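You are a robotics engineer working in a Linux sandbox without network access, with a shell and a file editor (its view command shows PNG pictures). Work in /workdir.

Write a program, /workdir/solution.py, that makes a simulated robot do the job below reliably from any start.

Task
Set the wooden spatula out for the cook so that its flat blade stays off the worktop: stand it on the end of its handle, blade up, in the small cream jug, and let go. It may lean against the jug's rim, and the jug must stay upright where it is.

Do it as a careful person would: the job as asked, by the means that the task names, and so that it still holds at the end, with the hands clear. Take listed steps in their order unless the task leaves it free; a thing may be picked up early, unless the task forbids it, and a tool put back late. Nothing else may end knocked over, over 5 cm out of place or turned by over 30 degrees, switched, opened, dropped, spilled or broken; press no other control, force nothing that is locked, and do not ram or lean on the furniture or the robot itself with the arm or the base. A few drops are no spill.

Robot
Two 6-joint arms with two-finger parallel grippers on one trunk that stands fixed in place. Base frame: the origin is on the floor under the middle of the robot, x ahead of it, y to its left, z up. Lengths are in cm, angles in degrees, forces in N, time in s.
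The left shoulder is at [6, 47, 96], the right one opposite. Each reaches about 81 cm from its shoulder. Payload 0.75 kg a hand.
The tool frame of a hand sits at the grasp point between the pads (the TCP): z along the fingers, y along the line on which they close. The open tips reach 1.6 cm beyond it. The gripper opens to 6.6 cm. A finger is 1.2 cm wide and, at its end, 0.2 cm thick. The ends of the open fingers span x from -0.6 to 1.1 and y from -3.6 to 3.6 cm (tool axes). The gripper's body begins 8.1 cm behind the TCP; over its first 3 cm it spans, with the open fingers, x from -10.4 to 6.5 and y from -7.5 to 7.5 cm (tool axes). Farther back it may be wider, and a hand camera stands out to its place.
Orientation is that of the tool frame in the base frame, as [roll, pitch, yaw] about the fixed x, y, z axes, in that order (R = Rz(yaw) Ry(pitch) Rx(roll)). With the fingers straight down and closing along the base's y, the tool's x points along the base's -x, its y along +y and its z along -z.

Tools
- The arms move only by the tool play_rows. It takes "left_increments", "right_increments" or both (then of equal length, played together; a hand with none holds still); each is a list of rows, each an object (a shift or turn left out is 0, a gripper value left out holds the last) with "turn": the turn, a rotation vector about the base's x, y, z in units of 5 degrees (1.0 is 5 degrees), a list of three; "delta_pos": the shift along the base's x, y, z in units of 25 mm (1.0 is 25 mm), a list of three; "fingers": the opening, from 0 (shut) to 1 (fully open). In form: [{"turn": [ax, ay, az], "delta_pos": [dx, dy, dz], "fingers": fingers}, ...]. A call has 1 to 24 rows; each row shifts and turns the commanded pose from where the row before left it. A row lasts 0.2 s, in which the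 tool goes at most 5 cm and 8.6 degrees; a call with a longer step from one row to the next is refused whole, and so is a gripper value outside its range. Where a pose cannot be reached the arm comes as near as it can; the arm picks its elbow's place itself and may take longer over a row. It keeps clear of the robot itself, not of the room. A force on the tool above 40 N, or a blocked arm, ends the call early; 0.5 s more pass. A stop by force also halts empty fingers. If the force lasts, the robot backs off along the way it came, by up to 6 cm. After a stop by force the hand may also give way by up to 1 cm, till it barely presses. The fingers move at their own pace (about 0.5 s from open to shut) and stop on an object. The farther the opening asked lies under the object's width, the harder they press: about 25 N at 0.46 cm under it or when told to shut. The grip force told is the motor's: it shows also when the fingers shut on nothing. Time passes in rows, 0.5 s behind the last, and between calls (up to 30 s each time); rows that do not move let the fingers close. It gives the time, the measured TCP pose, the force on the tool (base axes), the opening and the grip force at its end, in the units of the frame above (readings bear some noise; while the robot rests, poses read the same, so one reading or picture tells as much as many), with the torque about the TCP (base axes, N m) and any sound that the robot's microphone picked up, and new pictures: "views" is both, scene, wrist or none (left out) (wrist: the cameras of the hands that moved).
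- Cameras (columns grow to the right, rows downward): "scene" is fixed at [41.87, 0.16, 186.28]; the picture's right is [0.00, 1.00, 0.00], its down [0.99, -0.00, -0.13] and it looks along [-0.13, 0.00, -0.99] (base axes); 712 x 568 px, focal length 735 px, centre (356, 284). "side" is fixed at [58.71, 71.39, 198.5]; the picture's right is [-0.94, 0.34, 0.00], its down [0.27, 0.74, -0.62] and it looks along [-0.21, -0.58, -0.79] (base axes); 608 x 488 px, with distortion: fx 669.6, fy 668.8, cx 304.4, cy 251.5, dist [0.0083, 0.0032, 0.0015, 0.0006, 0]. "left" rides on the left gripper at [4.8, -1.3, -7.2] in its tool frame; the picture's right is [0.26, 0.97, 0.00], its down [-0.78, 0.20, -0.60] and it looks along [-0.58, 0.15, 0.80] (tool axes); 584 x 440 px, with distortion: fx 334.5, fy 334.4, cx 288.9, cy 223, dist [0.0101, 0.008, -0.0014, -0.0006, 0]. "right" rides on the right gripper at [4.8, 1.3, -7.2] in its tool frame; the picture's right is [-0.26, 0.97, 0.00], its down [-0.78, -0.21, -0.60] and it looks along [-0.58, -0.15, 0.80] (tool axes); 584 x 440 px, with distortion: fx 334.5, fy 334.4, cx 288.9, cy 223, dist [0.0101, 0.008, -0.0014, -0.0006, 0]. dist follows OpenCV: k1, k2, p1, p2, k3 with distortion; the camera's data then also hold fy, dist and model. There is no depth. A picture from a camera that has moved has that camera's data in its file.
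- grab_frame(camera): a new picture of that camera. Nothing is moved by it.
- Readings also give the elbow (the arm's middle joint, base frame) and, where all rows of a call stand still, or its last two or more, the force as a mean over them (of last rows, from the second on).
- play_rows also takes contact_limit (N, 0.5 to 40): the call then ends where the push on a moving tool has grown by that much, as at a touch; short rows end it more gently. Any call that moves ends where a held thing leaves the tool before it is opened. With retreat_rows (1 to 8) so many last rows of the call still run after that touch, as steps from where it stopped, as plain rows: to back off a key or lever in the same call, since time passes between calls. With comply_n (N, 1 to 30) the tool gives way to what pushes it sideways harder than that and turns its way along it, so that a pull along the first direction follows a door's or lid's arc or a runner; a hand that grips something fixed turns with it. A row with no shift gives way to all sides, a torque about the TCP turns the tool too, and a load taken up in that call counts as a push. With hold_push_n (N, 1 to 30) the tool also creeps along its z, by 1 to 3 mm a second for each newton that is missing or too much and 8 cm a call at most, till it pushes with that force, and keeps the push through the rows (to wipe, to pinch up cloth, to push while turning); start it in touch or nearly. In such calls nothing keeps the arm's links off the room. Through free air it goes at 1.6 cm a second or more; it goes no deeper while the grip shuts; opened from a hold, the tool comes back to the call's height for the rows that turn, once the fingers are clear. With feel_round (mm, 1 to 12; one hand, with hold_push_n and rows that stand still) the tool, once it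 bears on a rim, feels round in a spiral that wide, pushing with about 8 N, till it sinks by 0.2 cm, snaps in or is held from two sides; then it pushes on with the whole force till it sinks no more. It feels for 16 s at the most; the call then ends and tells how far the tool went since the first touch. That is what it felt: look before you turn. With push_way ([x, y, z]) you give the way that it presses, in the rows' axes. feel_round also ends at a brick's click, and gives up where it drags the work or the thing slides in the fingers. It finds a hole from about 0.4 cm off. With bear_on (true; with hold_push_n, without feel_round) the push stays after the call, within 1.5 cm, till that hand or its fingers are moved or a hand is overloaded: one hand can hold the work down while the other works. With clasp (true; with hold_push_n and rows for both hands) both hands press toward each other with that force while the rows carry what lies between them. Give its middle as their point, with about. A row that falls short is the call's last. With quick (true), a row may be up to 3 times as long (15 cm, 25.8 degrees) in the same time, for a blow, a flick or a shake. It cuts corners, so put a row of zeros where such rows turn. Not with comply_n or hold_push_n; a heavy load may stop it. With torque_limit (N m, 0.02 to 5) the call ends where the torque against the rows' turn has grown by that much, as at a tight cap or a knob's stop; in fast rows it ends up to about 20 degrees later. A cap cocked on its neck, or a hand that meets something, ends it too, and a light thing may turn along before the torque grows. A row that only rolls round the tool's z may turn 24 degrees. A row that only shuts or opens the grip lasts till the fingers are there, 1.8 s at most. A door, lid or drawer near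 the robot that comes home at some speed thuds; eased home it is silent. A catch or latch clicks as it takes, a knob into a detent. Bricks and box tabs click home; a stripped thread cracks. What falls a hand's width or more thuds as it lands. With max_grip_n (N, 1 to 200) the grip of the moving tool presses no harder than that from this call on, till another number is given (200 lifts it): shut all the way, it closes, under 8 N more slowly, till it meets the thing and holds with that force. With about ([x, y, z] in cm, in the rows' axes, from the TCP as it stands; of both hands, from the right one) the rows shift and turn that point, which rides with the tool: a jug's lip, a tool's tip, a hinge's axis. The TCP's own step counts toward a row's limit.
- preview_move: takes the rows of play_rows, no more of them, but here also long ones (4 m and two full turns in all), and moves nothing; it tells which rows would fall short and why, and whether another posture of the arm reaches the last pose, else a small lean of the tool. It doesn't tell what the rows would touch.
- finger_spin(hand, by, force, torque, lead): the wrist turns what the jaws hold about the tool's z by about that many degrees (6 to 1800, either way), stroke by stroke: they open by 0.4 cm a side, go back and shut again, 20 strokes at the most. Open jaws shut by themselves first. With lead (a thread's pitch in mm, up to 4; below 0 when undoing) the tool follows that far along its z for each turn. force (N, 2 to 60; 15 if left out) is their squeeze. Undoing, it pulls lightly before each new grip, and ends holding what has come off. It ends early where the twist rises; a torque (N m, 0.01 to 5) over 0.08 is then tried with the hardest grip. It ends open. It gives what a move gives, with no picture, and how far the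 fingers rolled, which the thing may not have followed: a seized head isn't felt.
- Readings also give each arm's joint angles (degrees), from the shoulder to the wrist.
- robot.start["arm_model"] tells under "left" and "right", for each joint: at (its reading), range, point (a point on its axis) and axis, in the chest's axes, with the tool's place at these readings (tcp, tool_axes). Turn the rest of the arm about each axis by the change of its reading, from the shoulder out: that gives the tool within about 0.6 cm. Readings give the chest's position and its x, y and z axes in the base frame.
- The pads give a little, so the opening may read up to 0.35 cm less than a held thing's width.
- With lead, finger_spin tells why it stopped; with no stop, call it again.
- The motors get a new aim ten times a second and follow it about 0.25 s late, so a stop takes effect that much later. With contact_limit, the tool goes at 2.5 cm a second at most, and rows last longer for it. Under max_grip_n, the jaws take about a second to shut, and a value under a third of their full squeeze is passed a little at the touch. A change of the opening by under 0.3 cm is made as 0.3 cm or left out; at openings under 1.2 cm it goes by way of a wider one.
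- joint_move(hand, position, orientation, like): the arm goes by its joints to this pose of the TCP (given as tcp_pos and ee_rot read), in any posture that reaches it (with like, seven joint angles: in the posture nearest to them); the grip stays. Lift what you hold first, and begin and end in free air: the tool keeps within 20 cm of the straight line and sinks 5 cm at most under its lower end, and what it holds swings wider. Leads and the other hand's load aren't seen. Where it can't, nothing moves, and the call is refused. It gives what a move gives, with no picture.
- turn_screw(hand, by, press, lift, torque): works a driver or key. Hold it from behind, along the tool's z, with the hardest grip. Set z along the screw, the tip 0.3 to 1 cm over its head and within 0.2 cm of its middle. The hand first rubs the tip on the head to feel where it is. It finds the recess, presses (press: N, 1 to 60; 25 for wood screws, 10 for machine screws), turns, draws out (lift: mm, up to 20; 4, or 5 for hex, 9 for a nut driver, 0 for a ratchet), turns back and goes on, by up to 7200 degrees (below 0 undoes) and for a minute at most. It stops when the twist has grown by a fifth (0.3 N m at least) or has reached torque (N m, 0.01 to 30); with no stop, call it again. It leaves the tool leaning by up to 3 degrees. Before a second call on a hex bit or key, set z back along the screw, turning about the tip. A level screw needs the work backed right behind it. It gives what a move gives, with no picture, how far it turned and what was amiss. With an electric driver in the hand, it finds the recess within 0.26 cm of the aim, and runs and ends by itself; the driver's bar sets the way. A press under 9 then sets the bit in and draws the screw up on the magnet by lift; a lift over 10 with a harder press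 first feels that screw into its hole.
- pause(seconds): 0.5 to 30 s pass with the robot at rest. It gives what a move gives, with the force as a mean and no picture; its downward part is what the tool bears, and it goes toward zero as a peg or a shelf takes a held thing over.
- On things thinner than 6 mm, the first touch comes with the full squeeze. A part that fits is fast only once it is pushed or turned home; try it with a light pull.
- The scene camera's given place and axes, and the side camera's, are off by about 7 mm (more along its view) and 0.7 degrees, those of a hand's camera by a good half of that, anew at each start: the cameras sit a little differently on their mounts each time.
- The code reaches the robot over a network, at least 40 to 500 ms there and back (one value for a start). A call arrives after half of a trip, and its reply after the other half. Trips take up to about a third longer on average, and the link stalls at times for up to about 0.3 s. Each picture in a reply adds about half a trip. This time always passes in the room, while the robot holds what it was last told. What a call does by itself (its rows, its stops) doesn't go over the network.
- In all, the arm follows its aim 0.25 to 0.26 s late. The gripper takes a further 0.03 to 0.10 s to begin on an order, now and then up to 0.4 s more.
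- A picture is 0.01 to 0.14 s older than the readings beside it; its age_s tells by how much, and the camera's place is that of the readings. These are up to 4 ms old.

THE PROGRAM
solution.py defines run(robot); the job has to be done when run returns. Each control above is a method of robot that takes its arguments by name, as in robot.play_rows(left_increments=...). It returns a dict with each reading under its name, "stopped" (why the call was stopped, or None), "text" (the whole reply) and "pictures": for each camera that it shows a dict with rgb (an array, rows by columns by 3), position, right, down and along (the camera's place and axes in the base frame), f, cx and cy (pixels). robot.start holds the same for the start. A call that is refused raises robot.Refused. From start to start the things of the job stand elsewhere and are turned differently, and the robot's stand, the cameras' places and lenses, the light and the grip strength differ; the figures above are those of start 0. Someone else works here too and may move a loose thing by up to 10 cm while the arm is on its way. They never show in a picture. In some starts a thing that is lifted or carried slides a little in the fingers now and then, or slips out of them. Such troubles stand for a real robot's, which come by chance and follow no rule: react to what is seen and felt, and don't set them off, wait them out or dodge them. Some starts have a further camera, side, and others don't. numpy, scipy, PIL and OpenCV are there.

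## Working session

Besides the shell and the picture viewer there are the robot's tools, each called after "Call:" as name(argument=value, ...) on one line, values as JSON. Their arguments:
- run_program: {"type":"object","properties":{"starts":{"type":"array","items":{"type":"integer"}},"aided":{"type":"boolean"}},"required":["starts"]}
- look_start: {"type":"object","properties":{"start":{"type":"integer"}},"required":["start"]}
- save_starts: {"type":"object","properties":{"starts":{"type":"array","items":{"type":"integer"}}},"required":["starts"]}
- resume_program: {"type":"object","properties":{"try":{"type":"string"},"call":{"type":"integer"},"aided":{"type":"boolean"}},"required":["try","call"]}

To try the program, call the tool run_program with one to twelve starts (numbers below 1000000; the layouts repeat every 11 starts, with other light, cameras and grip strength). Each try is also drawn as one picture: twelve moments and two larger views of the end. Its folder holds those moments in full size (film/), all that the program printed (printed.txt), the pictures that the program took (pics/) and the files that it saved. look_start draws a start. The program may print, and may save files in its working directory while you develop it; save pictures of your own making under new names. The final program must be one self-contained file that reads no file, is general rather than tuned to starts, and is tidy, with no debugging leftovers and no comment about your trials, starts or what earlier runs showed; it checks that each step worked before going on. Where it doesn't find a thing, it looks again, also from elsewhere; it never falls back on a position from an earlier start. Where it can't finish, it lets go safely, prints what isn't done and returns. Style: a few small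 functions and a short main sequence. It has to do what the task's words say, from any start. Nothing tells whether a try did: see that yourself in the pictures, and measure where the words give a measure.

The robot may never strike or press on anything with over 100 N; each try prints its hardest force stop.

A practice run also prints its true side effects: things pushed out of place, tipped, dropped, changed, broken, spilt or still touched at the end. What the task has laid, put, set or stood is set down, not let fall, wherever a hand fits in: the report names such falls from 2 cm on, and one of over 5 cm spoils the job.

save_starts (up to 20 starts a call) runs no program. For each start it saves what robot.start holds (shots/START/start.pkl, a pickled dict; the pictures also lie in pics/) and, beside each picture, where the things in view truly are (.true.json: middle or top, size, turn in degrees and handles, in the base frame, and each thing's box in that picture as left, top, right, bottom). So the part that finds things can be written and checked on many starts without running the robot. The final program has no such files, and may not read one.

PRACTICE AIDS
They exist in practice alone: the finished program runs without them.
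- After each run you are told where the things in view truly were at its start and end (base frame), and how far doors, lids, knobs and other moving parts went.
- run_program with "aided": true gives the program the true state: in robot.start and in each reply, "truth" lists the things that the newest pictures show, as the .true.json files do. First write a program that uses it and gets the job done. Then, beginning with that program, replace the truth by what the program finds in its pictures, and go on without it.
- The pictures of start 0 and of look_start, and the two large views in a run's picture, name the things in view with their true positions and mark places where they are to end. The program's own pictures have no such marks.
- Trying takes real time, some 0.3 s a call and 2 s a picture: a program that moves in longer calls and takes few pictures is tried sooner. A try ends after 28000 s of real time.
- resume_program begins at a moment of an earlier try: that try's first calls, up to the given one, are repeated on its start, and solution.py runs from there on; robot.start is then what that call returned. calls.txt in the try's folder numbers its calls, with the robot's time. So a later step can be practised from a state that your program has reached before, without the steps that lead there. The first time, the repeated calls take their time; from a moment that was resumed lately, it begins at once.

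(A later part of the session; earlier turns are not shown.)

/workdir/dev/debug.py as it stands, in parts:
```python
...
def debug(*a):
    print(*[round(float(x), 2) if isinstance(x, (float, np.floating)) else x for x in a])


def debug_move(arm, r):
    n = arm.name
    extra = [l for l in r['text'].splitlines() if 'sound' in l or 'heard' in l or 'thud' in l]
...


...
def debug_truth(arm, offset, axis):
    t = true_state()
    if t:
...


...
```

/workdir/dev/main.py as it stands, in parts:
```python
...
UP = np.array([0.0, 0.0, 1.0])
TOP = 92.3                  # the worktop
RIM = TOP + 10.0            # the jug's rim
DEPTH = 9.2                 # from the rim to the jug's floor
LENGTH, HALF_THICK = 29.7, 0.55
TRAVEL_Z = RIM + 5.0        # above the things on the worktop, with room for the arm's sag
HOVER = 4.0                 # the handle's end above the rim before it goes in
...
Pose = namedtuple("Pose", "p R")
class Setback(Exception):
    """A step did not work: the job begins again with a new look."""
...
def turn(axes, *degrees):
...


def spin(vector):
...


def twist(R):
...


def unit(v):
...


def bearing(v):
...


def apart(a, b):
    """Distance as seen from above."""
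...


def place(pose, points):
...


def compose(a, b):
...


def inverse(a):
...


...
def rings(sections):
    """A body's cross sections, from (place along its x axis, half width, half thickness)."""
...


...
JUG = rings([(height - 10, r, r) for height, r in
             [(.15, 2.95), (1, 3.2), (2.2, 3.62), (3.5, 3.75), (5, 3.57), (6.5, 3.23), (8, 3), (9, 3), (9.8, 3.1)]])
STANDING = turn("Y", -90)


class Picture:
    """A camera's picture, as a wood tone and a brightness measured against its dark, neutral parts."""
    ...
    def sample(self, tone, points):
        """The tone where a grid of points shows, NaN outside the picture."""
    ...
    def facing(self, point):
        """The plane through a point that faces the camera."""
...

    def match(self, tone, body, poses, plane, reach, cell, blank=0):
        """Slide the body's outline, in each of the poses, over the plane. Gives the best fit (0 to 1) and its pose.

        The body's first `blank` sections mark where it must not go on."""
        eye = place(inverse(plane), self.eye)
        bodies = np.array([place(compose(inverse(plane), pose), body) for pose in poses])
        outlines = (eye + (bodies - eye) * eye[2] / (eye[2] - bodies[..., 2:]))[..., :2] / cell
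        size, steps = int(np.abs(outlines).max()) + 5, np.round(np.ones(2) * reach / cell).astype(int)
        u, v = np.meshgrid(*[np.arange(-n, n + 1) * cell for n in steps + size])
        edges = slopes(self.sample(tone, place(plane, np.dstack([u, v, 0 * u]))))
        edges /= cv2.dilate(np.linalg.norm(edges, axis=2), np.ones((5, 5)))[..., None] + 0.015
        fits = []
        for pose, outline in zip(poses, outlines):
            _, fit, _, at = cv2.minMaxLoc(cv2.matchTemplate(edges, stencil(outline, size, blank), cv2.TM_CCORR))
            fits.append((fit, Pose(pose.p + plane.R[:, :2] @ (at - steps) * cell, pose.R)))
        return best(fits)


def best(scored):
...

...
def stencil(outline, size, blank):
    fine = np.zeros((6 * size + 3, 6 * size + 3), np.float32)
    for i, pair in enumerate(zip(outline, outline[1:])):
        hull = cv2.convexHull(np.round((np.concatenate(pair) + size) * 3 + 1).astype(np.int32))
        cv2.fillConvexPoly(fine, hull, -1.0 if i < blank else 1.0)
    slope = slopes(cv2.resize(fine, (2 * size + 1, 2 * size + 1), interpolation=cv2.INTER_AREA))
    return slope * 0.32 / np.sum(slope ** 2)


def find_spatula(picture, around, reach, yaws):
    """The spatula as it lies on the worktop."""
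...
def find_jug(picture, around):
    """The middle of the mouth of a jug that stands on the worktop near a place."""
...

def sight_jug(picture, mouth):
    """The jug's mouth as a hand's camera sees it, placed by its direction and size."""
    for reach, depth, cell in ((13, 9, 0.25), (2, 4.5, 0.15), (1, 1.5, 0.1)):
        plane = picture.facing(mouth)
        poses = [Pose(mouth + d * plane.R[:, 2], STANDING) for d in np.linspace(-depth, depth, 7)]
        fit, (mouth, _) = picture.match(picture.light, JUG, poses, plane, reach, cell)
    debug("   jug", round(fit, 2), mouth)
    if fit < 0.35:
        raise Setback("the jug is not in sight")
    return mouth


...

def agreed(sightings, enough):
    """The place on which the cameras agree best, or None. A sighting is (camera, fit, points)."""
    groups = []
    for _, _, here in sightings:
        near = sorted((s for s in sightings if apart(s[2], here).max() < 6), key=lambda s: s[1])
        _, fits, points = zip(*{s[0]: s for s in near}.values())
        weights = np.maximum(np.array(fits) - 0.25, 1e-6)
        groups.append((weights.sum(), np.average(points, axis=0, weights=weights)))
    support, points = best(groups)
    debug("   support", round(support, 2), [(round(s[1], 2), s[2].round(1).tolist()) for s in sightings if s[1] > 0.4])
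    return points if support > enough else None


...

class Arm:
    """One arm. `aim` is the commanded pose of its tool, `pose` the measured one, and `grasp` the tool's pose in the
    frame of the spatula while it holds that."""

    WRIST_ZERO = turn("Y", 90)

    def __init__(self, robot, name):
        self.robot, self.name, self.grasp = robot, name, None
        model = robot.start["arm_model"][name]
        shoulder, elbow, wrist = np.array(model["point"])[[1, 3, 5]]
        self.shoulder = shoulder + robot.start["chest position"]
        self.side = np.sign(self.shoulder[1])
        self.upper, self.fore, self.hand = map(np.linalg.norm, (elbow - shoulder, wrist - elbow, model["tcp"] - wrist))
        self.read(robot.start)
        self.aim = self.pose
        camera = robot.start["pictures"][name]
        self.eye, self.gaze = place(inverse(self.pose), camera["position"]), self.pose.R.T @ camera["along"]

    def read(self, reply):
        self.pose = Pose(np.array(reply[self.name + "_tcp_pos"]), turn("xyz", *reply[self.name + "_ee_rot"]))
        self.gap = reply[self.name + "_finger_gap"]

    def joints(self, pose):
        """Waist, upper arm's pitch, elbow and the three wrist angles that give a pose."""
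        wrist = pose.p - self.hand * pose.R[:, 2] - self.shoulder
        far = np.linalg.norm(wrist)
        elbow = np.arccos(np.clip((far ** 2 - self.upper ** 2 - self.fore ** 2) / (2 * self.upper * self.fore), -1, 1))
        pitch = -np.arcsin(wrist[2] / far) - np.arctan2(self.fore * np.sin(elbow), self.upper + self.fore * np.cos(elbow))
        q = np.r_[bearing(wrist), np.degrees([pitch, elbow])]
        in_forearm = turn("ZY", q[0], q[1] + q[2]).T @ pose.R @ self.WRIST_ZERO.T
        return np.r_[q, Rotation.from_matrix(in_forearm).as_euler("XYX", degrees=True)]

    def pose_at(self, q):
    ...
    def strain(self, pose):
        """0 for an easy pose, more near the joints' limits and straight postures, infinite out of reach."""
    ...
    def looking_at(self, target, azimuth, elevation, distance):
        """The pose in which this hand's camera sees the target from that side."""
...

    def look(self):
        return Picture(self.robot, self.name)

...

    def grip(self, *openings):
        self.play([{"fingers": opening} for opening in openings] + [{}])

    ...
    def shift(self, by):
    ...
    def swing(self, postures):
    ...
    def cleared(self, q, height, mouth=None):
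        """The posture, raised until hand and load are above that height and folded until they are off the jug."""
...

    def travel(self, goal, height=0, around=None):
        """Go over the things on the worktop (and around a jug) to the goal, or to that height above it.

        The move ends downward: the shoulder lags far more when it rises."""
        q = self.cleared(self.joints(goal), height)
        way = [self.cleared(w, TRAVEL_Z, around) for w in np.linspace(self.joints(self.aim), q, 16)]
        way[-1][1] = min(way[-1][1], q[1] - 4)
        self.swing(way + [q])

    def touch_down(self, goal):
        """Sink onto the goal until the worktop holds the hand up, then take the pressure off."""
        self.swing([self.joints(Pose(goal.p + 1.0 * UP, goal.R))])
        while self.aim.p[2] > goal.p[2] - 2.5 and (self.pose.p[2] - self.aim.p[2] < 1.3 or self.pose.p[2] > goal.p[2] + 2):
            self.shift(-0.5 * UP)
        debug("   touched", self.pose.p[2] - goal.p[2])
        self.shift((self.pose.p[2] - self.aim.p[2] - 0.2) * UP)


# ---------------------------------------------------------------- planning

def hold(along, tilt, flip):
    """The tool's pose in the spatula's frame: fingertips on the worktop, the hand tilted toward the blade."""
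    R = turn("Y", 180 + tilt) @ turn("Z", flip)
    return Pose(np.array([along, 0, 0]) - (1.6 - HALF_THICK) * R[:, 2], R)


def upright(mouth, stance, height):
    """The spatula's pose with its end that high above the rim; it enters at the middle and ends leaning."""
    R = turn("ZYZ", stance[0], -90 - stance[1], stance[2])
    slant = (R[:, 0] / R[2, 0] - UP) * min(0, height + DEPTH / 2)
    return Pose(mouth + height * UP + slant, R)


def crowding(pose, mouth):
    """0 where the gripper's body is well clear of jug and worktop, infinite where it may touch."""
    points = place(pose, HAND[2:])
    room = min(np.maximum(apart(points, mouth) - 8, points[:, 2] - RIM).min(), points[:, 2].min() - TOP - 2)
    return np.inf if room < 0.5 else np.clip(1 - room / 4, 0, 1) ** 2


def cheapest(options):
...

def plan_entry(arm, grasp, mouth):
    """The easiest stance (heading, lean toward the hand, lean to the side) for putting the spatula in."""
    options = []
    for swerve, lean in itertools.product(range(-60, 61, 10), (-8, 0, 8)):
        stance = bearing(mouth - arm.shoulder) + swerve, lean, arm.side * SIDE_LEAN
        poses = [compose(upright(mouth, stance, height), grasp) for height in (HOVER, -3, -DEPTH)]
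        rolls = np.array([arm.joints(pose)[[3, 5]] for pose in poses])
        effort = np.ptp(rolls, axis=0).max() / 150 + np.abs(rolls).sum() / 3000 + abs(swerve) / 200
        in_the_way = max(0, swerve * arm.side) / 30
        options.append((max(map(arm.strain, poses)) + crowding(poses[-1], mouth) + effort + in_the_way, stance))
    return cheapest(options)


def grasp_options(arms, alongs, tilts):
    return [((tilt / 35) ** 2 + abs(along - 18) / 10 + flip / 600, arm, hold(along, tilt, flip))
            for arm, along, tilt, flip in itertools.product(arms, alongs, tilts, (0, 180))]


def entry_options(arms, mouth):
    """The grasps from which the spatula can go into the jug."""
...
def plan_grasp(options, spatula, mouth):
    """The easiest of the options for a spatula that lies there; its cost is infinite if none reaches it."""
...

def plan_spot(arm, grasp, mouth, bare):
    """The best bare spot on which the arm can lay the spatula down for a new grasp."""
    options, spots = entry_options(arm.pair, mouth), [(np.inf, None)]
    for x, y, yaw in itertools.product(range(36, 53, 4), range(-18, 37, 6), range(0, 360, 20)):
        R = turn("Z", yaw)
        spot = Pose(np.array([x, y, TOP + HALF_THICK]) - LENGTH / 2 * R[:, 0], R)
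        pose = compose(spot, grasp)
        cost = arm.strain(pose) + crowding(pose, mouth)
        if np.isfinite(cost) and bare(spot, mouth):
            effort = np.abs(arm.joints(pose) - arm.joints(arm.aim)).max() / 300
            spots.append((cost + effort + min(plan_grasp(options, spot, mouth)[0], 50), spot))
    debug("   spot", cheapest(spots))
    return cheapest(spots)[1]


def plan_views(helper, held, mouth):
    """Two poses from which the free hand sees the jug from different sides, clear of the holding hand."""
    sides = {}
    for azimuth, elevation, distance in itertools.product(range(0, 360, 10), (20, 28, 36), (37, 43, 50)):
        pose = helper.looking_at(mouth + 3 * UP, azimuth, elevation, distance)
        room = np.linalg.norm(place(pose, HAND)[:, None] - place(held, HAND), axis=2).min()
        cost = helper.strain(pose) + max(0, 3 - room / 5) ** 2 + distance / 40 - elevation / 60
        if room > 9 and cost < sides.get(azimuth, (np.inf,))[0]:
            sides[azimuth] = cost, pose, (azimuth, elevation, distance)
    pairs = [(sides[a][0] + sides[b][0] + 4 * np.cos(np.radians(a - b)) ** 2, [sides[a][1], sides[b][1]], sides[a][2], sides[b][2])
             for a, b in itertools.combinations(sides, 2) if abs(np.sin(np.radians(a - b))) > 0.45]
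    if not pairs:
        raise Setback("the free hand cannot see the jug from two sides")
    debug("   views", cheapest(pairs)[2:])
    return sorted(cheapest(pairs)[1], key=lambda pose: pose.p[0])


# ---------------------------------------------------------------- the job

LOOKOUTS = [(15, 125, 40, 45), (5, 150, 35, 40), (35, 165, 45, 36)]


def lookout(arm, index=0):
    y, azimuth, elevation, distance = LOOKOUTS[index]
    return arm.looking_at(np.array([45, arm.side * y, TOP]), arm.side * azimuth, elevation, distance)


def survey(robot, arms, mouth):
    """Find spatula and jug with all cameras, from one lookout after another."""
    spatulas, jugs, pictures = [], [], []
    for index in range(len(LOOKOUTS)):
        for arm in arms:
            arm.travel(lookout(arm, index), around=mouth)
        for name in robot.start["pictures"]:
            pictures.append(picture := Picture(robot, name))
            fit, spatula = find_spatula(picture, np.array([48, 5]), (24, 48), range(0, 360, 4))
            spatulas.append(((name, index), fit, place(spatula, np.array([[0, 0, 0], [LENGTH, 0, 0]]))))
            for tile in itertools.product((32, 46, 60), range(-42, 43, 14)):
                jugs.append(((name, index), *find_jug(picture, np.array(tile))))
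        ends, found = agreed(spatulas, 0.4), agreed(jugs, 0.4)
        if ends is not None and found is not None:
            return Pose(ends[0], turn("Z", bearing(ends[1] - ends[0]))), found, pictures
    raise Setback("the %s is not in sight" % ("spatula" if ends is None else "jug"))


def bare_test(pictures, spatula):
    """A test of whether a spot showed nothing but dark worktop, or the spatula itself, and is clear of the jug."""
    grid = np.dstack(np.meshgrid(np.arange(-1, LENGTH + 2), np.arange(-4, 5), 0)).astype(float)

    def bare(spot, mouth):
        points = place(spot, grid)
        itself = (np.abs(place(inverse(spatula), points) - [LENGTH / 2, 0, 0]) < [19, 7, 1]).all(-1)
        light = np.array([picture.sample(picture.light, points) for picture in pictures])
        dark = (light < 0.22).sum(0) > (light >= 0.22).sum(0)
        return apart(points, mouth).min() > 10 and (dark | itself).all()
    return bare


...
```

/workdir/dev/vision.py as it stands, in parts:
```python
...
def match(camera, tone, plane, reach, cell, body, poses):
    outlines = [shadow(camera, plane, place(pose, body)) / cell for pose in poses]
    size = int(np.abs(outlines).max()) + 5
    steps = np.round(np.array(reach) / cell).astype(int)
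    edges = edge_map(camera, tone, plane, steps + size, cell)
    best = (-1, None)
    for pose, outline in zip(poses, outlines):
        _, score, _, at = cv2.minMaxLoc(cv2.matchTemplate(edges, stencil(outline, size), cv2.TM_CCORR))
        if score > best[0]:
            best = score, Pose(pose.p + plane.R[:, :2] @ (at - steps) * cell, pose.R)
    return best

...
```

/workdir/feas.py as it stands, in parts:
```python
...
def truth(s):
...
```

```bash
cd /workdir; cp dev/main.py dev/main_v1.py; python3 - <<'E'
import re
s=open('dev/main.py').read()
def between(a,b): 
    i=s.index(a); j=s.index(b,i); return i,j
def sub(a,b,new):
    global s
    i,j=between(a,b); s=s[:i]+new+s[j:]

sub('TRAVEL_Z =','HAND =','''TRAVEL_Z = RIM + 6.0        # above the things on the worktop, with room for the arm's sag
HOVER = 4.0                 # the handle's end above the rim before it goes in
''')
sub('KNOB = ','JUG = ','''SPATULA = rings([(0, .1, .1), (.25, .6, .35), (.8, .92, .5), (2, .97, .55), (3, .85, .55), (3.8, .64, .55),
                 (22.3, .55, .5), (23, 1, .35), (24.6, 2.55, .25), (25.4, 2.85, .2), (29.3, 2.85, .15), (LENGTH, 1, .1)])
''')
s=s.replace('''cell, blank=0):
        """Slide the body's outline, in each of the poses, over the plane. Gives the best fit (0 to 1) and its pose.

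        The body's first `blank` sections mark where it must not go on."""''','''cell):
        """Slide the body's outline, in each of the poses, over the plane. Gives the best fit (0 to 1) and its pose."""''')
s=s.replace('stencil(outline, size, blank)','stencil(outline, size)').replace('for i, pair in enumerate(zip(outline, outline[1:])):','for pair in zip(outline, outline[1:]):').replace('-1.0 if i < blank else 1.0','1.0')
sub('def sight_jug','def agreed','''def sight_jug(picture, expected):
    """The jug's mouth as a hand's camera sees it, placed by its direction and size."""
    fits = []
    for first_reach in (4, 13):
        mouth = expected
        for reach, depth, cell in ((first_reach, first_reach * 0.7, 0.25), (2, 4.5, 0.15), (1, 1.5, 0.1)):
            plane = picture.facing(mouth)
            poses = [Pose(mouth + d * plane.R[:, 2], STANDING) for d in np.linspace(-depth, depth, 7)]
            fit, (mouth, _) = picture.match(picture.light, JUG, poses, plane, reach, cell)
        fits.append((fit - first_reach / 200, mouth))
    fit, mouth = best(fits)
    debug("   jug", [round(f[0], 2) for f in fits], mouth)
    if fit < 0.3:
        raise Setback("the jug is not in sight")
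    return mouth


def find_handle(picture, start, way, reach, length):
    """Follow a bar of wood that passes within reach of `start` and runs roughly that way.

    Gives a score that grows with the length seen, the bar's end and its direction. Depth is not measured."""
    normal, cell, flank = unit(picture.eye - start), 0.1, 17
    side = reach + flank * cell
    u, v = np.meshgrid(np.arange(-side, side, cell), np.arange(0, length, cell))
    bars = []
    for angle in range(-45, 46):
        along = spin(angle * normal) @ way
        points = start + u[..., None] * unit(np.cross(along, normal)) + v[..., None] * along
        tone = cv2.blur(np.nan_to_num(picture.sample(picture.wood, points)), (11, 1))
        ridge = tone[:, flank:-flank] - np.maximum(tone[:, :-2 * flank], tone[:, 2 * flank:])
        score = np.cumsum(np.tanh(ridge / 0.1) - 0.4, axis=0) * cell
        row, column = np.unravel_index(score.argmax(), score.shape)
        bars.append((score.max(), points[row, column + flank] - BLUR * along, along))
    debug("   handle", *best(bars))
    return best(bars)


''')
s=s.replace('''STANDING = turn("Y", -90)
''','''STANDING = turn("Y", -90)
BLUR = 0.3                  # how much longer the handle looks than it is
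''')
sub('class Arm:','    def joints','''class Arm:
    """One arm. `aim` is the commanded pose of its tool, `pose` the measured one, and `grasp` the tool's pose in the
    frame of the spatula while it holds that."""

    WRIST_ZERO = turn("Y", 90)

    def __init__(self, robot, name, other=None):
        self.robot, self.name, self.grasp = robot, name, None
        model = robot.start["arm_model"][name]
        shoulder, elbow, wrist = np.array(model["point"])[[1, 3, 5]]
        self.shoulder = shoulder + robot.start["chest position"]
        self.side = np.sign(self.shoulder[1])
        self.upper, self.fore, self.hand = map(np.linalg.norm, (elbow - shoulder, wrist - elbow, model["tcp"] - wrist))
        self.read(robot.start)
        self.aim = self.pose
        camera = robot.start["pictures"][name]
        self.eye, self.gaze = place(inverse(self.pose), camera["position"]), self.pose.R.T @ camera["along"]
        self.other = other or Arm(robot, "right", self)

    def read(self, reply):
        self.pose = Pose(np.array(reply[self.name + "_tcp_pos"]), turn("xyz", *reply[self.name + "_ee_rot"]))
        self.gap = reply[self.name + "_finger_gap"]

''')
sub('    def look(self)','    def grip','''    def spatula(self, tool=None):
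        """The held spatula's pose, by the readings or with the tool in another pose."""
        return compose(tool or self.pose, inverse(self.grasp))

    def play(self, rows):
        reply = self.robot.play_rows(**{self.name + "_increments": rows})
        for arm in (self, self.other):
            arm.read(reply)
        if reply["stopped"]:
            self.aim = self.pose
        debug_move(self, reply)
        for arm in (self, self.other):
            if arm.grasp and arm.gap < 0.4:
                arm.grasp = None
                raise Setback("the spatula slipped out of the fingers")
        if reply["stopped"]:
            raise Setback(reply["stopped"])

''')
sub('    def travel','def hold(','''    def travel(self, goal, height=0, around=None):
        """Go over the things on the worktop (and around a jug) to the goal, or to that height above it.

        The move ends downward: the shoulder lags far more when it rises."""
        q = self.cleared(self.joints(goal), height)
        way = [self.cleared(w, TRAVEL_Z, around) for w in np.linspace(self.joints(self.aim), q, 16)]
        way[-1][1] = min(way[-1][1], q[1] - 7)
        self.swing([self.cleared(self.joints(self.aim), TRAVEL_Z)])
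        self.swing(way + [q])

    def look_from(self, view, mouth):
        if np.linalg.norm(view.p - self.aim.p) > 0.1:
            self.travel(view, around=mouth)
        return Picture(self.robot, self.name)

    def sink(self, goal):
        """Lower the hand by the shoulder alone until it is held up, then ease off. Tells whether that is at the goal."""
        while self.aim.p[2] > goal.p[2] - 3 and self.pose.p[2] - self.aim.p[2] < 1.4:
            self.swing([self.joints(self.aim) + [0, 0.6, 0, 0, 0, 0]])
        debug("   touched", self.pose.p[2] - goal.p[2])
        self.swing([self.joints(self.aim) - [0, 1, 0, 0, 0, 0]])
        return self.pose.p[2] < goal.p[2] + 1.8


# ---------------------------------------------------------------- planning

''')
sub('def upright','def crowding','''def standing(mouth, heading, lean):
    """The spatula's pose on the jug's floor, leaning back against that heading."""
    R = turn("ZY", heading, -90 - lean)
    return Pose(mouth - DEPTH * UP - (R[:, 0] - UP) * DEPTH / 3, R)


''')
sub('def plan_entry','def grasp_options','''def plan_entry(arm, grasp, mouth):
    """The easiest heading and lean in which to stand the spatula in the jug. The lean lets it settle on the rim."""
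    options = []
    for swerve, lean in itertools.product(range(-60, 61, 10), (-8, 8)):
        stance = bearing(mouth - arm.shoulder) + swerve, lean
        pose = compose(standing(mouth, *stance), grasp)
        effort = np.abs(arm.joints(pose)[[3, 5]]).sum() / 1000 + abs(swerve) / 200
        in_the_way = max(0, swerve * arm.side) / 30
        options.append((arm.strain(pose) + crowding(pose, mouth) + effort + in_the_way, stance))
    return cheapest(options)


''')
sub('def plan_spot','def plan_views','''def plan_spot(arm, scene):
    """The best bare spot on which the arm can lay the spatula down for a new grasp."""
    options, spots = entry_options((arm, arm.other), scene.mouth), [(np.inf, scene.spatula)]
    for x, y, yaw in itertools.product(range(36, 53, 4), range(-18, 37, 6), range(0, 360, 20)):
        R = turn("Z", yaw)
        spot = Pose(np.array([x, y, TOP + HALF_THICK]) - LENGTH / 2 * R[:, 0], R)
        pose = compose(spot, arm.grasp)
        cost = arm.strain(pose) + crowding(pose, scene.mouth)
        if np.isfinite(cost) and scene.is_bare(spot):
            effort = np.abs(arm.joints(pose) - arm.joints(arm.aim)).max() / 300
            spots.append((cost + effort + min(plan_grasp(options, spot, scene.mouth)[0], 50), spot))
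    debug("   spot", cheapest(spots))
    return cheapest(spots)[1]


''')
s=s[:s.index('# ---------------------------------------------------------------- the job')]
s+='''# ---------------------------------------------------------------- the job

LOOKOUTS = [(15, 125, 40, 45), (5, 150, 35, 40), (35, 165, 45, 36)]


class Scene:
    """Where the spatula last lay and where the jug's mouth is, with the pictures that showed them."""

    def __init__(self):
        self.spatula, self.mouth, self.pictures = None, None, []

    def stand_back(self, arms, lookout=LOOKOUTS[0]):
        y, azimuth, elevation, distance = lookout
        for arm in arms:
            view = arm.looking_at(np.array([45, arm.side * y, TOP]), arm.side * azimuth, elevation, distance)
            arm.travel(view, around=None if arm.grasp else self.mouth)

    def survey(self, robot, arms):
        """Find the jug, and the spatula unless it is held, with all cameras and from one lookout after another."""
        spatulas, jugs, self.pictures = [], [], []
        held = any(arm.grasp for arm in arms)
        for lookout in LOOKOUTS:
            self.stand_back(arms, lookout)
            for name in robot.start["pictures"]:
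                self.pictures.append(picture := Picture(robot, name))
                source = (name, lookout) if name in ("left", "right") else name
                fit, spatula = find_spatula(picture, np.array([48, 5]), (24, 48), range(0, 360, 4))
                spatulas.append((source, fit, place(spatula, np.array([[0, 0, 0], [LENGTH, 0, 0]]))))
                for tile in itertools.product((32, 46, 60), range(-42, 43, 14)):
                    jugs.append((source, *find_jug(picture, np.array(tile))))
            ends, mouth = agreed(spatulas), agreed(jugs)
            if mouth is not None and (held or ends is not None):
                self.mouth = mouth
                if not held:
                    self.spatula = Pose(ends[0], turn("Z", bearing(ends[1] - ends[0])))
                return
        raise Setback("the %s is not in sight" % ("jug" if mouth is None else "spatula"))

    def is_bare(self, spot):
        """Whether a spot is clear of the jug and showed nothing but dark worktop or the spatula itself."""
        points = place(spot, np.dstack(np.meshgrid(np.arange(-1, LENGTH + 2), np.arange(-4, 5), 0)))
        itself = (np.abs(place(inverse(self.spatula), points) - [LENGTH / 2, 0, 0]) < [19, 7, 1]).all(-1)
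        light = np.array([picture.sample(picture.light, points) for picture in self.pictures])
        dark = (light < 0.22).sum(0) > (light >= 0.22).sum(0)
        return apart(points, self.mouth).min() > 10 and (dark | itself).all()


def pick_up(arm, grasp, spatula):
    """Close in on the handle by the hand's own camera, feel for the worktop and shut the fingers."""
    arm.grip(1)
    arm.travel(compose(spatula, grasp), TOP + 9)
    for height in (3, 1.5):
        middle, yaws = place(spatula, np.array([LENGTH / 2, 0, 0])), bearing(spatula.R[:, 0]) + np.arange(-45, 46, 3)
        fit, seen = find_spatula(Picture(arm.robot, arm.name), middle, 13, yaws)
        goal = compose(seen, grasp)
        debug("   wrist", height, round(fit, 2), spatula.R.T @ (goal.p - compose(spatula, grasp).p), bearing(seen.R[:, 0]) - bearing(spatula.R[:, 0]))
        if fit < 0.25 or apart(goal.p, compose(spatula, grasp).p) > 1.5 + height or np.isinf(arm.strain(goal)):
            raise Setback("the spatula is not where it was seen")
        spatula = seen
        arm.swing([arm.cleared(arm.joints(goal), TOP + height)])
    arm.grip(0.6)
    arm.sink(goal)
    arm.grip(0)
    if not 0.6 < arm.gap < 1.5:
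        arm.grip(0.6)
        raise Setback("the fingers did not shut on the handle")
    arm.grasp = grasp


def lay_down(arm, spot):
    goal = compose(spot, arm.grasp)
    arm.travel(goal, TOP + 3)
    if not arm.sink(goal):
        raise Setback("the spatula does not reach the worktop")
    arm.grasp = None
    arm.grip(0.3, 0.6)


def sight(arm, views, scene):
    """Measure the held spatula against the jug from two sides; correct the grasp and the jug's place by it.

    Tells whether the two views agree."""
    held, across, gaps, normals = arm.spatula(), [], [], []
    pinch = place(held, np.array([arm.grasp.p[0], 0, 0]))
    views.reverse()
    for view in views:
        picture = arm.other.look_from(view, scene.mouth)
        score, end, way = find_handle(picture, pinch - 3 * held.R[:, 0], -held.R[:, 0], 7, 24)
        if score < 2.5:
            raise Setback("the spatula's handle is not in sight")
        ray = unit(end - picture.eye)
        across.append(np.eye(3) - np.outer(ray, ray))
        gaps.append(across[-1] @ (end - sight_jug(picture, scene.mouth)))
        normals.append(unit(np.cross(ray, way)))
    offset, misfit = np.linalg.lstsq(np.vstack(across), np.concatenate(gaps), rcond=None)[:2]
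    axis = unit(np.linalg.solve(np.transpose(normals) @ normals + 0.02 * np.eye(3), held.R[:, 0]))
    debug("   sight", offset, "misfit", np.sqrt(misfit[0]), "axis", axis)
    debug_truth(arm, offset, axis)
    if misfit[0] > 1:
        return False
    R = Rotation.align_vectors([axis], [held.R[:, 0]])[0].as_matrix() @ held.R
    end = pinch - axis * (pinch[2] - RIM - offset[2]) / axis[2]
    debug("   turned", twist(R @ held.R.T), "moved", end - offset - scene.mouth)
    arm.grasp, scene.mouth = compose(inverse(Pose(end, R)), arm.pose), end - offset
    debug("   L", arm.grasp.p)
    return True


def off_course(arm, goal):
    """How far the handle's end would miss its place in the jug if the shoulder alone lowered it now."""
    q = arm.joints(arm.pose)
    for _ in range(3):
        q[1] += np.degrees((arm.spatula(arm.pose_at(q)).p - goal.p)[2] / apart(goal.p, arm.shoulder))
    return arm.spatula(arm.pose_at(q)).p - goal.p


def hover(arm, goal, height):
    """Hold the spatula on course for its goal, that high above the rim, making up for the joints' friction."""
    aim = goal
    for _ in range(3):
        arm.travel(compose(aim, arm.grasp), RIM + height)
        miss = off_course(arm, goal)
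        debug("   hover", miss)
        if np.linalg.norm(miss) < 0.5 or height > HOVER:
            return
        aim = Pose(aim.p - 0.8 * miss, aim.R)


def line_up(arm, scene):
    """Bring the handle's end over the jug's mouth, until a sighting confirms it. Gives the goal and the views."""
    planned_for, height = np.full(3, np.inf), 2 * HOVER
    for _ in range(6):
        cost, stance = plan_entry(arm, arm.grasp, scene.mouth)
        debug("   entry", cost, stance)
        if np.isinf(cost):
            raise Setback("this grasp does not reach into the jug")
        if apart(scene.mouth, planned_for) > 4:
            views = plan_views(arm.other, compose(standing(scene.mouth, *stance), arm.grasp), scene.mouth)
            planned_for = scene.mouth
        hover(arm, standing(scene.mouth, *stance), height)
        if sight(arm, views, scene):
            goal = standing(scene.mouth, *stance)
            debug("   off course", off_course(arm, goal))
            if height == HOVER and np.linalg.norm(off_course(arm, goal)) < 0.9:
                return goal, views
            height = HOVER
    raise Setback("the handle does not line up with the jug")


def stands_in_jug(helper, views, mouth):
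    """Whether the handle rises out of the jug's mouth, as seen from both sides."""
    views.reverse()
    pictures = (helper.look_from(view, mouth) for view in views)
    return all(find_handle(picture, sight_jug(picture, mouth), UP, 3, 8)[0] > 2 for picture in pictures)


def stand_in_jug(arm, scene):
    """Lower the held spatula into the jug, let go and draw the hand back. Tells whether it stands there."""
    for _ in range(3):
        goal, views = line_up(arm, scene)
        if arm.sink(compose(goal, arm.grasp)) and stands_in_jug(arm.other, views, scene.mouth):
            arm.grasp = None
            arm.grip(*np.linspace(0.25, 1, 10))
            arm.shift(-16 * unit(arm.aim.R[:, 2] * [1, 1, 0]) + 3 * UP)
            return stands_in_jug(arm.other, views, scene.mouth)
    raise Setback("the spatula does not go into the jug")


def attempt(arms, scene):
    """Stand the spatula in the jug or, if no grasp allows that, lay it where one does. Tells whether the job is done."""
    arm = next((arm for arm in arms if arm.grasp), None)
    if not arm:
        cost, arm, grasp = plan_grasp(entry_options(arms, scene.mouth), scene.spatula, scene.mouth)
        debug("plan", cost, arm and arm.name, grasp and grasp.p, scene.spatula.p, bearing(scene.spatula.R[:, 0]), scene.mouth)
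        if cost < 3:
            pick_up(arm, grasp, scene.spatula)
            return stand_in_jug(arm, scene)
        options = grasp_options(arms, range(10, 21, 2), range(-30, 31, 10))
        cost, arm, grasp = plan_grasp(options, scene.spatula, scene.mouth)
        if not arm:
            raise Setback("the spatula is out of reach")
        pick_up(arm, grasp, scene.spatula)
    lay_down(arm, plan_spot(arm, scene))
    return False


def run(robot):
    left, scene = Arm(robot, "left"), Scene()
    arms = left, left.other
    for _ in range(10):
        try:
            scene.survey(robot, arms)
            if attempt(arms, scene):
                print("Done: the spatula stands in the jug.")
                return
        except (Setback, robot.Refused) as setback:
            print("Setback:", setback)
    print("Not done: the spatula does not stand in the jug.")
'''
s=s.replace('def agreed(sightings, enough):','def agreed(sightings):').replace('support > enough','support > 0.4')
s=s.replace('''    return sorted(cheapest(pairs)[1], key=lambda pose: pose.p[0])''','''    return sorted(cheapest(pairs)[1], key=lambda pose: -np.linalg.norm(pose.p - helper.aim.p))''')
open('dev/main.py','w').write(s)
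E
cat dev/main.py dev/debug.py > solution.py; python3 -c "import solution"; cat dev/tplan.py
```

```text
import sys,pickle,time; sys.path[:0]=['/workdir','/workdir/dev']
from motion import *
from feas import truth
class Rb: pass
for st in range(11):
    rb=Rb(); rb.start=pickle.load(open(f'shots/{st}/start.pkl','rb'))
    arms=[Arm(rb,'left'),Arm(rb,'right')]
    c,yaw,jp,_=truth(st); S=turn('Z',yaw); sp=Pose(c-14.85*S[:,0],S); mouth=np.r_[jp,RIM]
    t=time.time(); cost,arm,g,info=plan_grasp(arms,sp,mouth); t=time.time()-t
    print(st,round(cost,2),arm and arm.name,info,round(t,1))
    if np.isfinite(cost):
        hv=compose(upright(mouth,*info[3][1:],4),g)
        print('   ',arm.joints(compose(sp,g)).round(),arm.joints(hv).round(),arm.joints(compose(upright(mouth,*info[3][1:],-9),g)).round())
        plan_views(arms[arm.name=='left'],hv,mouth)
```

```bash
cd /workdir; cat > dev/tplan.py <<'E'
import sys,pickle,time; sys.path[:0]=['/workdir']
from solution import *
from feas import truth
class Rb: pass
for st in range(11):
    rb=Rb(); rb.start=pickle.load(open(f'shots/{st}/start.pkl','rb'))
    l=Arm(rb,'left'); arms=l,l.other
    c,yaw,jp,_=truth(st); S=turn('Z',yaw); sp=Pose(c-14.85*S[:,0],S); mouth=np.r_[jp,RIM]
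    t=time.time(); cost,arm,g=plan_grasp(entry_options(arms,mouth),sp,mouth); t=time.time()-t
    print(st,round(cost,2),arm and arm.name,g and (g.p, round(np.degrees(np.arcsin(-g.R[0,2])))),round(t,1))
    if np.isfinite(cost):
        c,stance=plan_entry(arm,g,mouth); p=compose(standing(mouth,*stance),g)
        print('   ',np.round(stance),arm.joints(compose(sp,g)).round(),arm.joints(p).round())
        plan_views(arm.other,p,mouth)
E
python3 dev/tplan.py
```

```text
0 0.36 left (array([18.  ,  0.  ,  1.05]), 0) 0.8
    [-92.  -8.] [-41. -53.  66.   0.  77. 102.] [-52. -45.  52. -86.  40.  92.]
   views ((180, 36, 37), (260, 20, 37))
1 0.31 left (array([18.18,  0.  ,  1.03]), 10) 0.9
    [-70.  -8.] [ -28.  -57.   72.   -9.   69. -124.] [-43. -41.  38. -50.  34.  54.]
   views ((180, 28, 37), (260, 20, 37))
2 0.38 left (array([18.  ,  0.  ,  1.05]), 0) 0.5
    [-87.  -8.] [-26. -56.  70.  -0.  76. -77.] [-45. -58.  73. -95.  42. 104.]
   views ((180, 28, 37), (260, 28, 37))
3 0.43 left (array([18.18,  0.  ,  1.03]), 10) 0.9
    [-82.  -8.] [-45. -56.  71.   9.  70. 119.] [-41. -52.  57. -68.  42.  77.]
   views ((180, 28, 37), (260, 20, 37))
4 0.64 left (array([18.18,  0.  ,  1.03]), 10) 0.5
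    [-76.   8.] [-46. -57.  73.   8.  81.  51.] [-47. -37.  43. -96.  29.  98.]
   views ((170, 28, 37), (250, 20, 37))
5 0.63 left (array([18.18,  0.  ,  1.03]), 10) 0.5
    [-83.   8.] [-33. -53.  65.   9.  81.  66.] [-41. -33.  35. -89.  42.  91.]
   views ((170, 28, 37), (250, 20, 37))
6 0.9 left (array([16.18,  0.  ,  1.03]), 10) 0.5
    [-83.   8.] [ -52.  -38.   41.    8.   94. -130.] [ -53.  -53.   73. -119.   34.  -55.]
   views ((170, 28, 37), (260, 20, 37))
7 0.36 left (array([18.  ,  0.  ,  1.05]), 0) 0.5
    [-80.  -8.] [ -30.  -47.   55.    0.   82. -119.] [-39. -46.  54. -87.  40.  93.]
   views ((180, 28, 37), (260, 20, 37))
8 0.36 left (array([18.  ,  0.  ,  1.05]), 0) 0.6
    [-82.  -8.] [ -27.  -67.   86.    0.   70. -142.] [-41. -45.  53. -86.  40.  92.]
   views ((180, 28, 37), (260, 20, 37))
9 0.43 left (array([18.  ,  0.  ,  1.05]), 0) 0.6
    [-74.  -8.] [-46. -46.  54.   0.  82.  22.] [-47. -37.  39. -75.  27.  77.]
   views ((170, 28, 37), (250, 28, 37))
10 inf None None 0.5
```

Call:
run_program(starts=[1,4,5,6,10], aided=true)

```text
start 1: the program ran to its end; ended at 129 s after 72 calls; force stops 0; side effects: none; picture: runs/008_start1/film.png
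truly, at the start (base frame, cm): wooden spatula middle [47.5, 19.1, 92.9], turned 99.0 degrees; milk jug top [50.8, -6.3, 93.1], turned 137.0 degrees; milk jug middle [49.5, -5.1, 97.3], turned 137.0 degrees
truly, at the end (base frame, cm): wooden spatula middle [54.1, -9.9, 106.3], turned -50.0 degrees; milk jug top [50.8, -6.3, 93.1], turned 137.0 degrees; milk jug middle [49.5, -5.1, 97.3], turned 137.0 degrees; clear clip box middle [69.0, 7.1, 96.9], turned -90.0 degrees; kitchen scale tare button middle [63.9, -45.4, 94.2], slid to -0.0 (shut 0.0, open 0.2); grey-blue bowl middle [70.0, -15.9, 96.5], turned -90.0 degrees; kitchen scale middle [72.5, -39.9, 93.2], turned -90.0 degrees; front lid clip middle [82.5, 5.1, 92.9], turned to 0.0 degrees (shut 0.0, open 90.0)
truly, parts that move: kitchen scale tare button slides from 0 (shut) to 2 (open) mm: -0 at the start, -0 to -0 on the way, -0 at the end; cutlery drawer slides from 0 (shut) to 420 (open) mm: 0 at the start, 0 to 0 on the way, 0 at the end; front lid clip turns from 0 (shut) to 90 (open) degrees: 0 at the start, 0 to 0 on the way, 0 at the end; left lid clip turns from 0 (shut) to 90 (open) degrees: 0 at the start, 0 to 0 on the way, 0 at the end; right lid clip turns from 0 (shut) to 90 (open) degrees: 0 at the start, 0 to 0 on the way, 0 at the end
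 105 -69]  
      t=112.8 r p=[ 24.67  -5.58 118.78] err=[-0.1 -0.1  0.5] gap=6.6 F=[-3.7, -17.7, -15.1] q=[ 75  10  57 -22  94  67]  
   jug [0.51, 0.47] [ 51.91  -6.25 102.29]
   handle 4.53 [ 51.86  -7.23 109.83] [-0.   -0.09  1.  ]
   TRUTH wooden spatula [54.1, -9.9, 106.3] -50.0 61
      t=117.5 l p=[ 51.54  -8.46 111.55] err=[-0.1  0.1 -0.4] gap=6.56 F=[-1.8, 2.6, 3.7] q=[50 39 45  1 29 -3]  
      t=120.9 l p=[ 41.62   3.26 113.14] err=[ 0.3 -0.4 -1.8] gap=6.56 F=[11.5, -15.4, 4.9] q=[51  5 94  1 15 -4]  
   jug [0.55, 0.52] [ 51.49  -6.15 102.54]
   handle 4.43 [ 51.09  -9.3  109.55] [-0.03 -0.26  0.96]
      t=123.3 r p=[ 24.66  -5.46 118.8 ] err=[-0.1 -0.   0.5] gap=6.6 F=[-2.4, -9.6, -6.1] q=[ 76  11  56 -22  94  67]  
      t=128.5 r p=[ 45.03 -31.97 115.27] err=[-0.1 -0.2  0.6] gap=6.6 F=[-13.1, 0.0, -6.7] q=[  5  12  64  38 105 -69]  
   jug [0.5, 0.46] [ 49.58  -5.68 102.56]
   handle 3.47 [ 54.89  -7.48 108.18] [ 0.45 -0.13  0.88]
Done: the spatula stands in the jug.
.........................................................................................................................................................................................................................................................................................................................................................................................................................................................................................................................................................................................................................................................................................................................................................................................................................................................................................................................................................................................................................................................................................................................................................................................................................................................................................................................................................................................................................................................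...................................................................................................

start 4: the program ran to its end; ended at 202 s after 108 calls; force stops 0; side effects: none; picture: runs/008_start4/film.png
truly, at the start (base frame, cm): wooden spatula middle [38.6, 20.9, 92.9], turned -99.0 degrees; milk jug top [48.6, -15.1, 93.1], turned 123.0 degrees; milk jug middle [47.6, -13.6, 97.3], turned 123.0 degrees; clear clip box middle [64.0, 2.3, 96.9], turned -90.0 degrees; grey-blue bowl middle [65.0, -20.7, 96.5], turned -90.0 degrees
truly, at the end (base frame, cm): wooden spatula middle [47.5, -11.0, 106.6], turned 108.0 degrees; milk jug top [48.6, -15.1, 93.1], turned 123.0 degrees; milk jug middle [47.6, -13.6, 97.3], turned 123.0 degrees; clear clip box middle [64.0, 2.3, 96.9], turned -90.0 degrees; kitchen scale tare button middle [58.9, -50.2, 94.2], slid to -0.0 (shut 0.0, open 0.2); kitchen scale middle [67.5, -44.7, 93.2], turned -90.0 degrees; grey-blue bowl middle [65.0, -20.7, 96.5], turned -90.0 degrees; front lid clip middle [77.5, 0.3, 92.9], turned to 0.0 degrees (shut 0.0, open 90.0); small baking tray middle [68.5, 33.3, 93.5], turned -88.0 degrees
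truly, parts that move: kitchen scale tare button slides from 0 (shut) to 2 (open) mm: -0 at the start, -0 to -0 on the way, -0 at the end; front lid clip turns from 0 (shut) to 90 (open) degrees: 0 at the start, 0 to 0 on the way, 0 at the end; left lid clip turns from 0 (shut) to 90 (open) degrees: 0 at the start, 0 to 0 on the way, 0 at the end; right lid clip turns from 0 (shut) to 90 (open) degrees: 0 at the start, 0 to 0 on the way, 0 at the end
02 -73]  
      t=186.8 r p=[ 23.04  -9.7  118.73] err=[-0.1 -0.2  0.4] gap=6.6 F=[-2.4, -10.9, -7.3] q=[ 78   4  66 -26  96  79]  
   jug [0.56, 0.51] [ 45.9  -14.56 100.63]
   handle 4.44 [ 46.14 -12.51 108.02] [0.02 0.14 0.99]
   TRUTH wooden spatula [47.5, -11.0, 106.6] 108.0 115
      t=191.2 l p=[ 49.04 -10.01 113.71] err=[ 0.1  0.1 -0. ] gap=6.6 F=[3.8, -2.0, 4.1] q=[ 45  39  51  80  31 -78]  
      t=194.6 l p=[ 45.31   4.84 115.17] err=[ 0.6 -0.5 -1.6] gap=6.6 F=[15.8, -12.8, 2.2] q=[ 34  12  91  95  42 -98]  
   jug [0.56, 0.5] [ 45.89 -14.55 100.64]
   handle 4.01 [ 45.71  -9.55 106.64] [0.01 0.45 0.89]
      t=196.7 r p=[ 23.07  -9.58 118.76] err=[-0.1 -0.1  0.4] gap=6.6 F=[-1.7, -6.1, -2.8] q=[ 78   4  66 -26  96  79]  
      t=201.8 r p=[ 38.54 -39.14 115.47] err=[-0.1 -0.2  0.7] gap=6.6 F=[0.6, 0.7, 5.0] q=[ -7  -5  86  37 102 -73]  
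   jug [0.52, 0.28] [ 48.6  -13.99 105.16]
   handle 4.18 [ 46.17 -13.2  112.4 ] [-0.18  0.06  0.98]
Done: the spatula stands in the jug.
............................................................................................................................................................................................................................................................................................................................................................................................................................................................................................................................................................................................................................................................................................................................................................................................................................................................................................................................................................................................................................................................................................................................................................................................................................................................................................................................................................................................................................................................................................................................................................

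start 5: the program ran to its end; ended at 162 s after 97 calls; force stops 0; side effects: none; picture: runs/008_start5/film.png
truly, at the start (base frame, cm): wooden spatula middle [47.2, 27.3, 92.9], turned -101.0 degrees; milk jug top [51.1, -12.2, 93.1], turned 167.0 degrees; milk jug middle [49.3, -11.8, 97.3], turned 167.0 degrees
truly, at the end (base frame, cm): wooden spatula middle [50.3, -8.0, 106.6], turned 104.0 degrees; milk jug top [51.1, -12.2, 93.1], turned 167.0 degrees; milk jug middle [49.3, -11.8, 97.3], turned 167.0 degrees; clear clip box middle [74.0, 2.0, 96.9], turned -90.0 degrees; grey-blue bowl middle [75.0, -21.0, 96.5], turned -90.0 degrees
truly, parts that move: cutlery drawer slides from 0 (shut) to 420 (open) mm: 0 at the start, 0 to 0 on the way, 0 at the end; kitchen scale tare button slides from 0 (shut) to 2 (open) mm: -0 at the start, -0 to -0 on the way, -0 at the end; front lid clip turns from 0 (shut) to 90 (open) degrees: 0 at the start, 0 to 0 on the way, 0 at the end
  
      t=146.3 r p=[ 26.58  -6.57 118.67] err=[-0.1 -0.3  0.4] gap=6.6 F=[-4.4, -19.7, -16.6] q=[ 74  13  53 -26  98  74]  
   jug [0.77, 0.72] [ 50.11 -12.4  101.75]
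   handle 4.39 [ 50.4  -10.46 108.94] [0.03 0.14 0.99]
   TRUTH wooden spatula [50.3, -8.0, 106.6] 104.0 116
      t=150.7 l p=[ 52.04  -7.57 112.04] err=[0.  0.  0.1] gap=6.57 F=[0.5, 0.4, 4.6] q=[ 42  38  55  86  28 -83]  
      t=154.1 l p=[ 47.52   7.18 113.32] err=[ 0.5 -0.4 -1.6] gap=6.57 F=[15.0, -11.3, -0.8] q=[  31   12   95  100   40 -101]  
   jug [0.78, 0.73] [ 50.13 -12.4  101.79]
   handle 4.56 [ 50.22  -7.39 107.85] [0.03 0.42 0.91]
      t=156.3 r p=[ 26.57  -6.47 118.67] err=[-0.1 -0.2  0.4] gap=6.6 F=[-0.9, -7.7, -4.3] q=[ 74  13  53 -26  98  74]  
      t=161.7 r p=[ 41.98 -35.98 115.56] err=[-0.2 -0.2  0.9] gap=6.6 F=[-2.4, 1.2, 0.9] q=[ -2   1  78  37  99 -68]  
   jug [0.58, 0.54] [ 51.51 -11.69 103.12]
   handle 4.42 [ 49.28 -11.   110.4 ] [-0.2   0.06  0.98]
Done: the spatula stands in the jug.
............................................................................................................................................................................................................................................................................................................................................................................................................................................................................................................................................................................................................................................................................................................................................................................................................................................................................................................................................................................................................................................................................................................................................................................................................................................................................................................................................................................................................................................................................................................................................................

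start 6: the program ran to its end; ended at 184 s after 88 calls; force stops 0; side effects: none; picture: runs/008_start6/film.png
truly, at the start (base frame, cm): wooden spatula middle [39.9, 8.9, 92.9], turned -102.0 degrees; milk jug top [36.8, -13.0, 93.1], turned -95.0 degrees; milk jug middle [36.6, -14.8, 97.3], turned -95.0 degrees; clear clip box middle [69.0, -9.6, 96.9], turned -90.0 degrees
truly, at the end (base frame, cm): wooden spatula middle [36.2, -17.2, 106.6], turned -96.0 degrees; milk jug top [36.8, -13.0, 93.1], turned -95.0 degrees; milk jug middle [36.6, -14.8, 97.3], turned -95.0 degrees; clear clip box middle [69.0, -9.6, 96.9], turned -90.0 degrees; grey-blue bowl middle [70.0, -32.6, 96.5], turned -90.0 degrees; kitchen scale tare button middle [63.9, -62.1, 94.2], slid to -0.0 (shut 0.0, open 0.2); small baking tray middle [73.5, 21.4, 93.5], turned -88.0 degrees
truly, parts that move: cutlery drawer slides from 0 (shut) to 420 (open) mm: 0 at the start, 0 to 0 on the way, 0 at the end; kitchen scale tare button slides from 0 (shut) to 2 (open) mm: -0 at the start, -0 to -0 on the way, -0 at the end
   t=165.1 r p=[ 14.12 -12.22 122.03] err=[-0.  -0.3  0.3] gap=6.6 F=[0.2, -12.4, -13.8] q=[ 87  -3  64 -18 105  78]  
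   jug [0.61, 0.56] [ 36.12 -12.65 102.4 ]
   handle 4.16 [ 35.99 -14.05 109.36] [-0.01 -0.17  0.99]
   TRUTH wooden spatula [36.2, -17.2, 106.6] -96.0 65
      t=170.8 l p=[ 36.55 -13.24 111.06] err=[-0.1  0.1  0.4] gap=6.58 F=[0.6, 1.2, -0.7] q=[ 52  34  64  89  42 -94]  
      t=174.4 l p=[ 37.75   2.25 112.24] err=[ 0.3 -0.4 -1.4] gap=6.58 F=[12.3, -11.5, -0.1] q=[  37   14   94   92   56 -104]  
   jug [0.62, 0.58] [ 36.12 -12.65 102.4 ]
   handle 4.58 [ 34.79 -17.48 108.52] [-0.08 -0.39  0.92]
      t=177.1 r p=[ 14.07 -12.08 122.15] err=[-0.1 -0.1  0.4] gap=6.6 F=[0.2, -6.2, -4.9] q=[ 87  -2  64 -18 105  78]  
      t=182.9 r p=[ 32.19 -38.52 115.42] err=[-0.2 -0.2  0.7] gap=6.6 F=[1.5, 1.6, 4.9] q=[ -6 -13  94  37 107 -82]  
   jug [0.65, 0.61] [ 37.67 -11.84 103.79]
   handle 4.7 [ 38.24 -11.96 111.37] [ 0.06 -0.01  1.  ]
Done: the spatula stands in the jug.
............................................................................................................................................................................................................................................................................................................................................................................................................................................................................................................................................................................................................................................................................................................................................................................................................................................................................................................................................................................................................................................................................................................................................................................................................................................................................................................................................................................................................................................................................................................................................................

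start 10: the program ran to its end; ended at 450 s after 212 calls; force stops 0; side effects: none; picture: runs/008_start10/film.png
truly, at the start (base frame, cm): wooden spatula middle [52.2, 12.1, 92.9], turned -94.0 degrees; milk jug top [40.4, -18.6, 93.1], turned 142.0 degrees; milk jug middle [39.0, -17.5, 97.3], turned 142.0 degrees; hob three zone key middle [43.9, 96.0, 92.9], slid to -0.0 (shut 0.0, open 0.2); hob two zone key middle [43.9, 100.0, 92.9], slid to -0.0 (shut 0.0, open 0.2); oven function knob middle [33.9, 83.7, 74.9], turned to 135.0 degrees (shut 0.0, open 315.0); hob one zone key middle [43.9, 104.0, 92.9], slid to -0.0 (shut 0.0, open 0.2)
truly, at the end (base frame, cm): wooden spatula middle [40.5, -14.4, 106.6], turned 89.0 degrees; milk jug top [40.4, -18.6, 93.1], turned 142.0 degrees; milk jug middle [39.0, -17.5, 97.3], turned 142.0 degrees; clear clip box middle [69.0, -7.3, 96.9], turned -90.0 degrees; small baking tray middle [73.5, 23.7, 93.5], turned -88.0 degrees
truly, parts that move: hob three zone key slides from 0 (shut) to 2 (open) mm: -0 at the start, -0 to -0 on the way, -0 at the end; hob two zone key slides from 0 (shut) to 2 (open) mm: -0 at the start, -0 to -0 on the way, -0 at the end; oven function knob turns from 0 (shut) to 315 (open) degrees: 135 at the start, 135 to 135 on the way, 135 at the end; hob one zone key slides from 0 (shut) to 2 (open) mm: -0 at the start, -0 to -0 on the way, -0 at the end; front lid clip turns from 0 (shut) to 90 (open) degrees: 0 at the start, 0 to 0 on the way, 0 at the end; left lid clip turns from 0 (shut) to 90 (open) degrees: 0 at the start, 0 to 0 on the way, 0 at the end; cutlery drawer slides from 0 (shut) to 420 (open) mm: 0 at the start, 0 to 0 on the way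, 0 at the end
 t=430.4 r p=[ 30.8  -43.39 115.95] err=[-0.5  0.1  1.2] gap=6.59 F=[1.1, 0.3, 7.0] q=[-19 -18  98  37 109 -83]  
   jug [0.56, 0.52] [ 40.95 -18.67 103.36]
   handle 4.5 [ 40.26 -18.41 110.94] [-0.03  0.01  1.  ]
   TRUTH wooden spatula [40.5, -14.4, 106.6] 89.0 115
      t=437.9 l p=[ 41.76 -13.15 113.75] err=[ 0.1  0.1 -0.1] gap=6.59 F=[-5.0, 6.3, 0.9] q=[ 48  40  54  96  42 -95]  
      t=441.4 l p=[ 42.64   2.23 115.42] err=[ 0.6 -0.5 -1.4] gap=6.59 F=[16.1, -13.1, 0.9] q=[  34   19   86  101   57 -104]  
   jug [0.56, 0.52] [ 40.95 -18.68 103.35]
   handle 4.43 [ 39.59 -18.2  110.84] [-0.1   0.04  0.99]
      t=443.9 r p=[ 30.82 -43.41 115.72] err=[-0.5  0.1  1. ] gap=6.59 F=[-2.0, 0.3, 1.1] q=[-19 -18  98  37 109 -83]  
      t=449.5 r p=[ 17.4  -14.29 122.43] err=[-0.5  0.1  0.7] gap=6.59 F=[-1.9, -13.8, -18.0] q=[ 82  -3  64 -21 108  81]  
   jug [0.55, 0.51] [ 38.52 -17.95 101.62]
   handle 4.55 [ 38.09 -13.4  107.93] [-0.01  0.4   0.92]
Done: the spatula stands in the jug.
..........................................................................................................................................................................................................................................................................................................................................................................................................................................................................................................................................................................................................................................................................................................................................................................................................................................................................................................................................................................................................................................................................................................................................................................................................................................................................................................................................................................................................................................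..................................................................................................................
```

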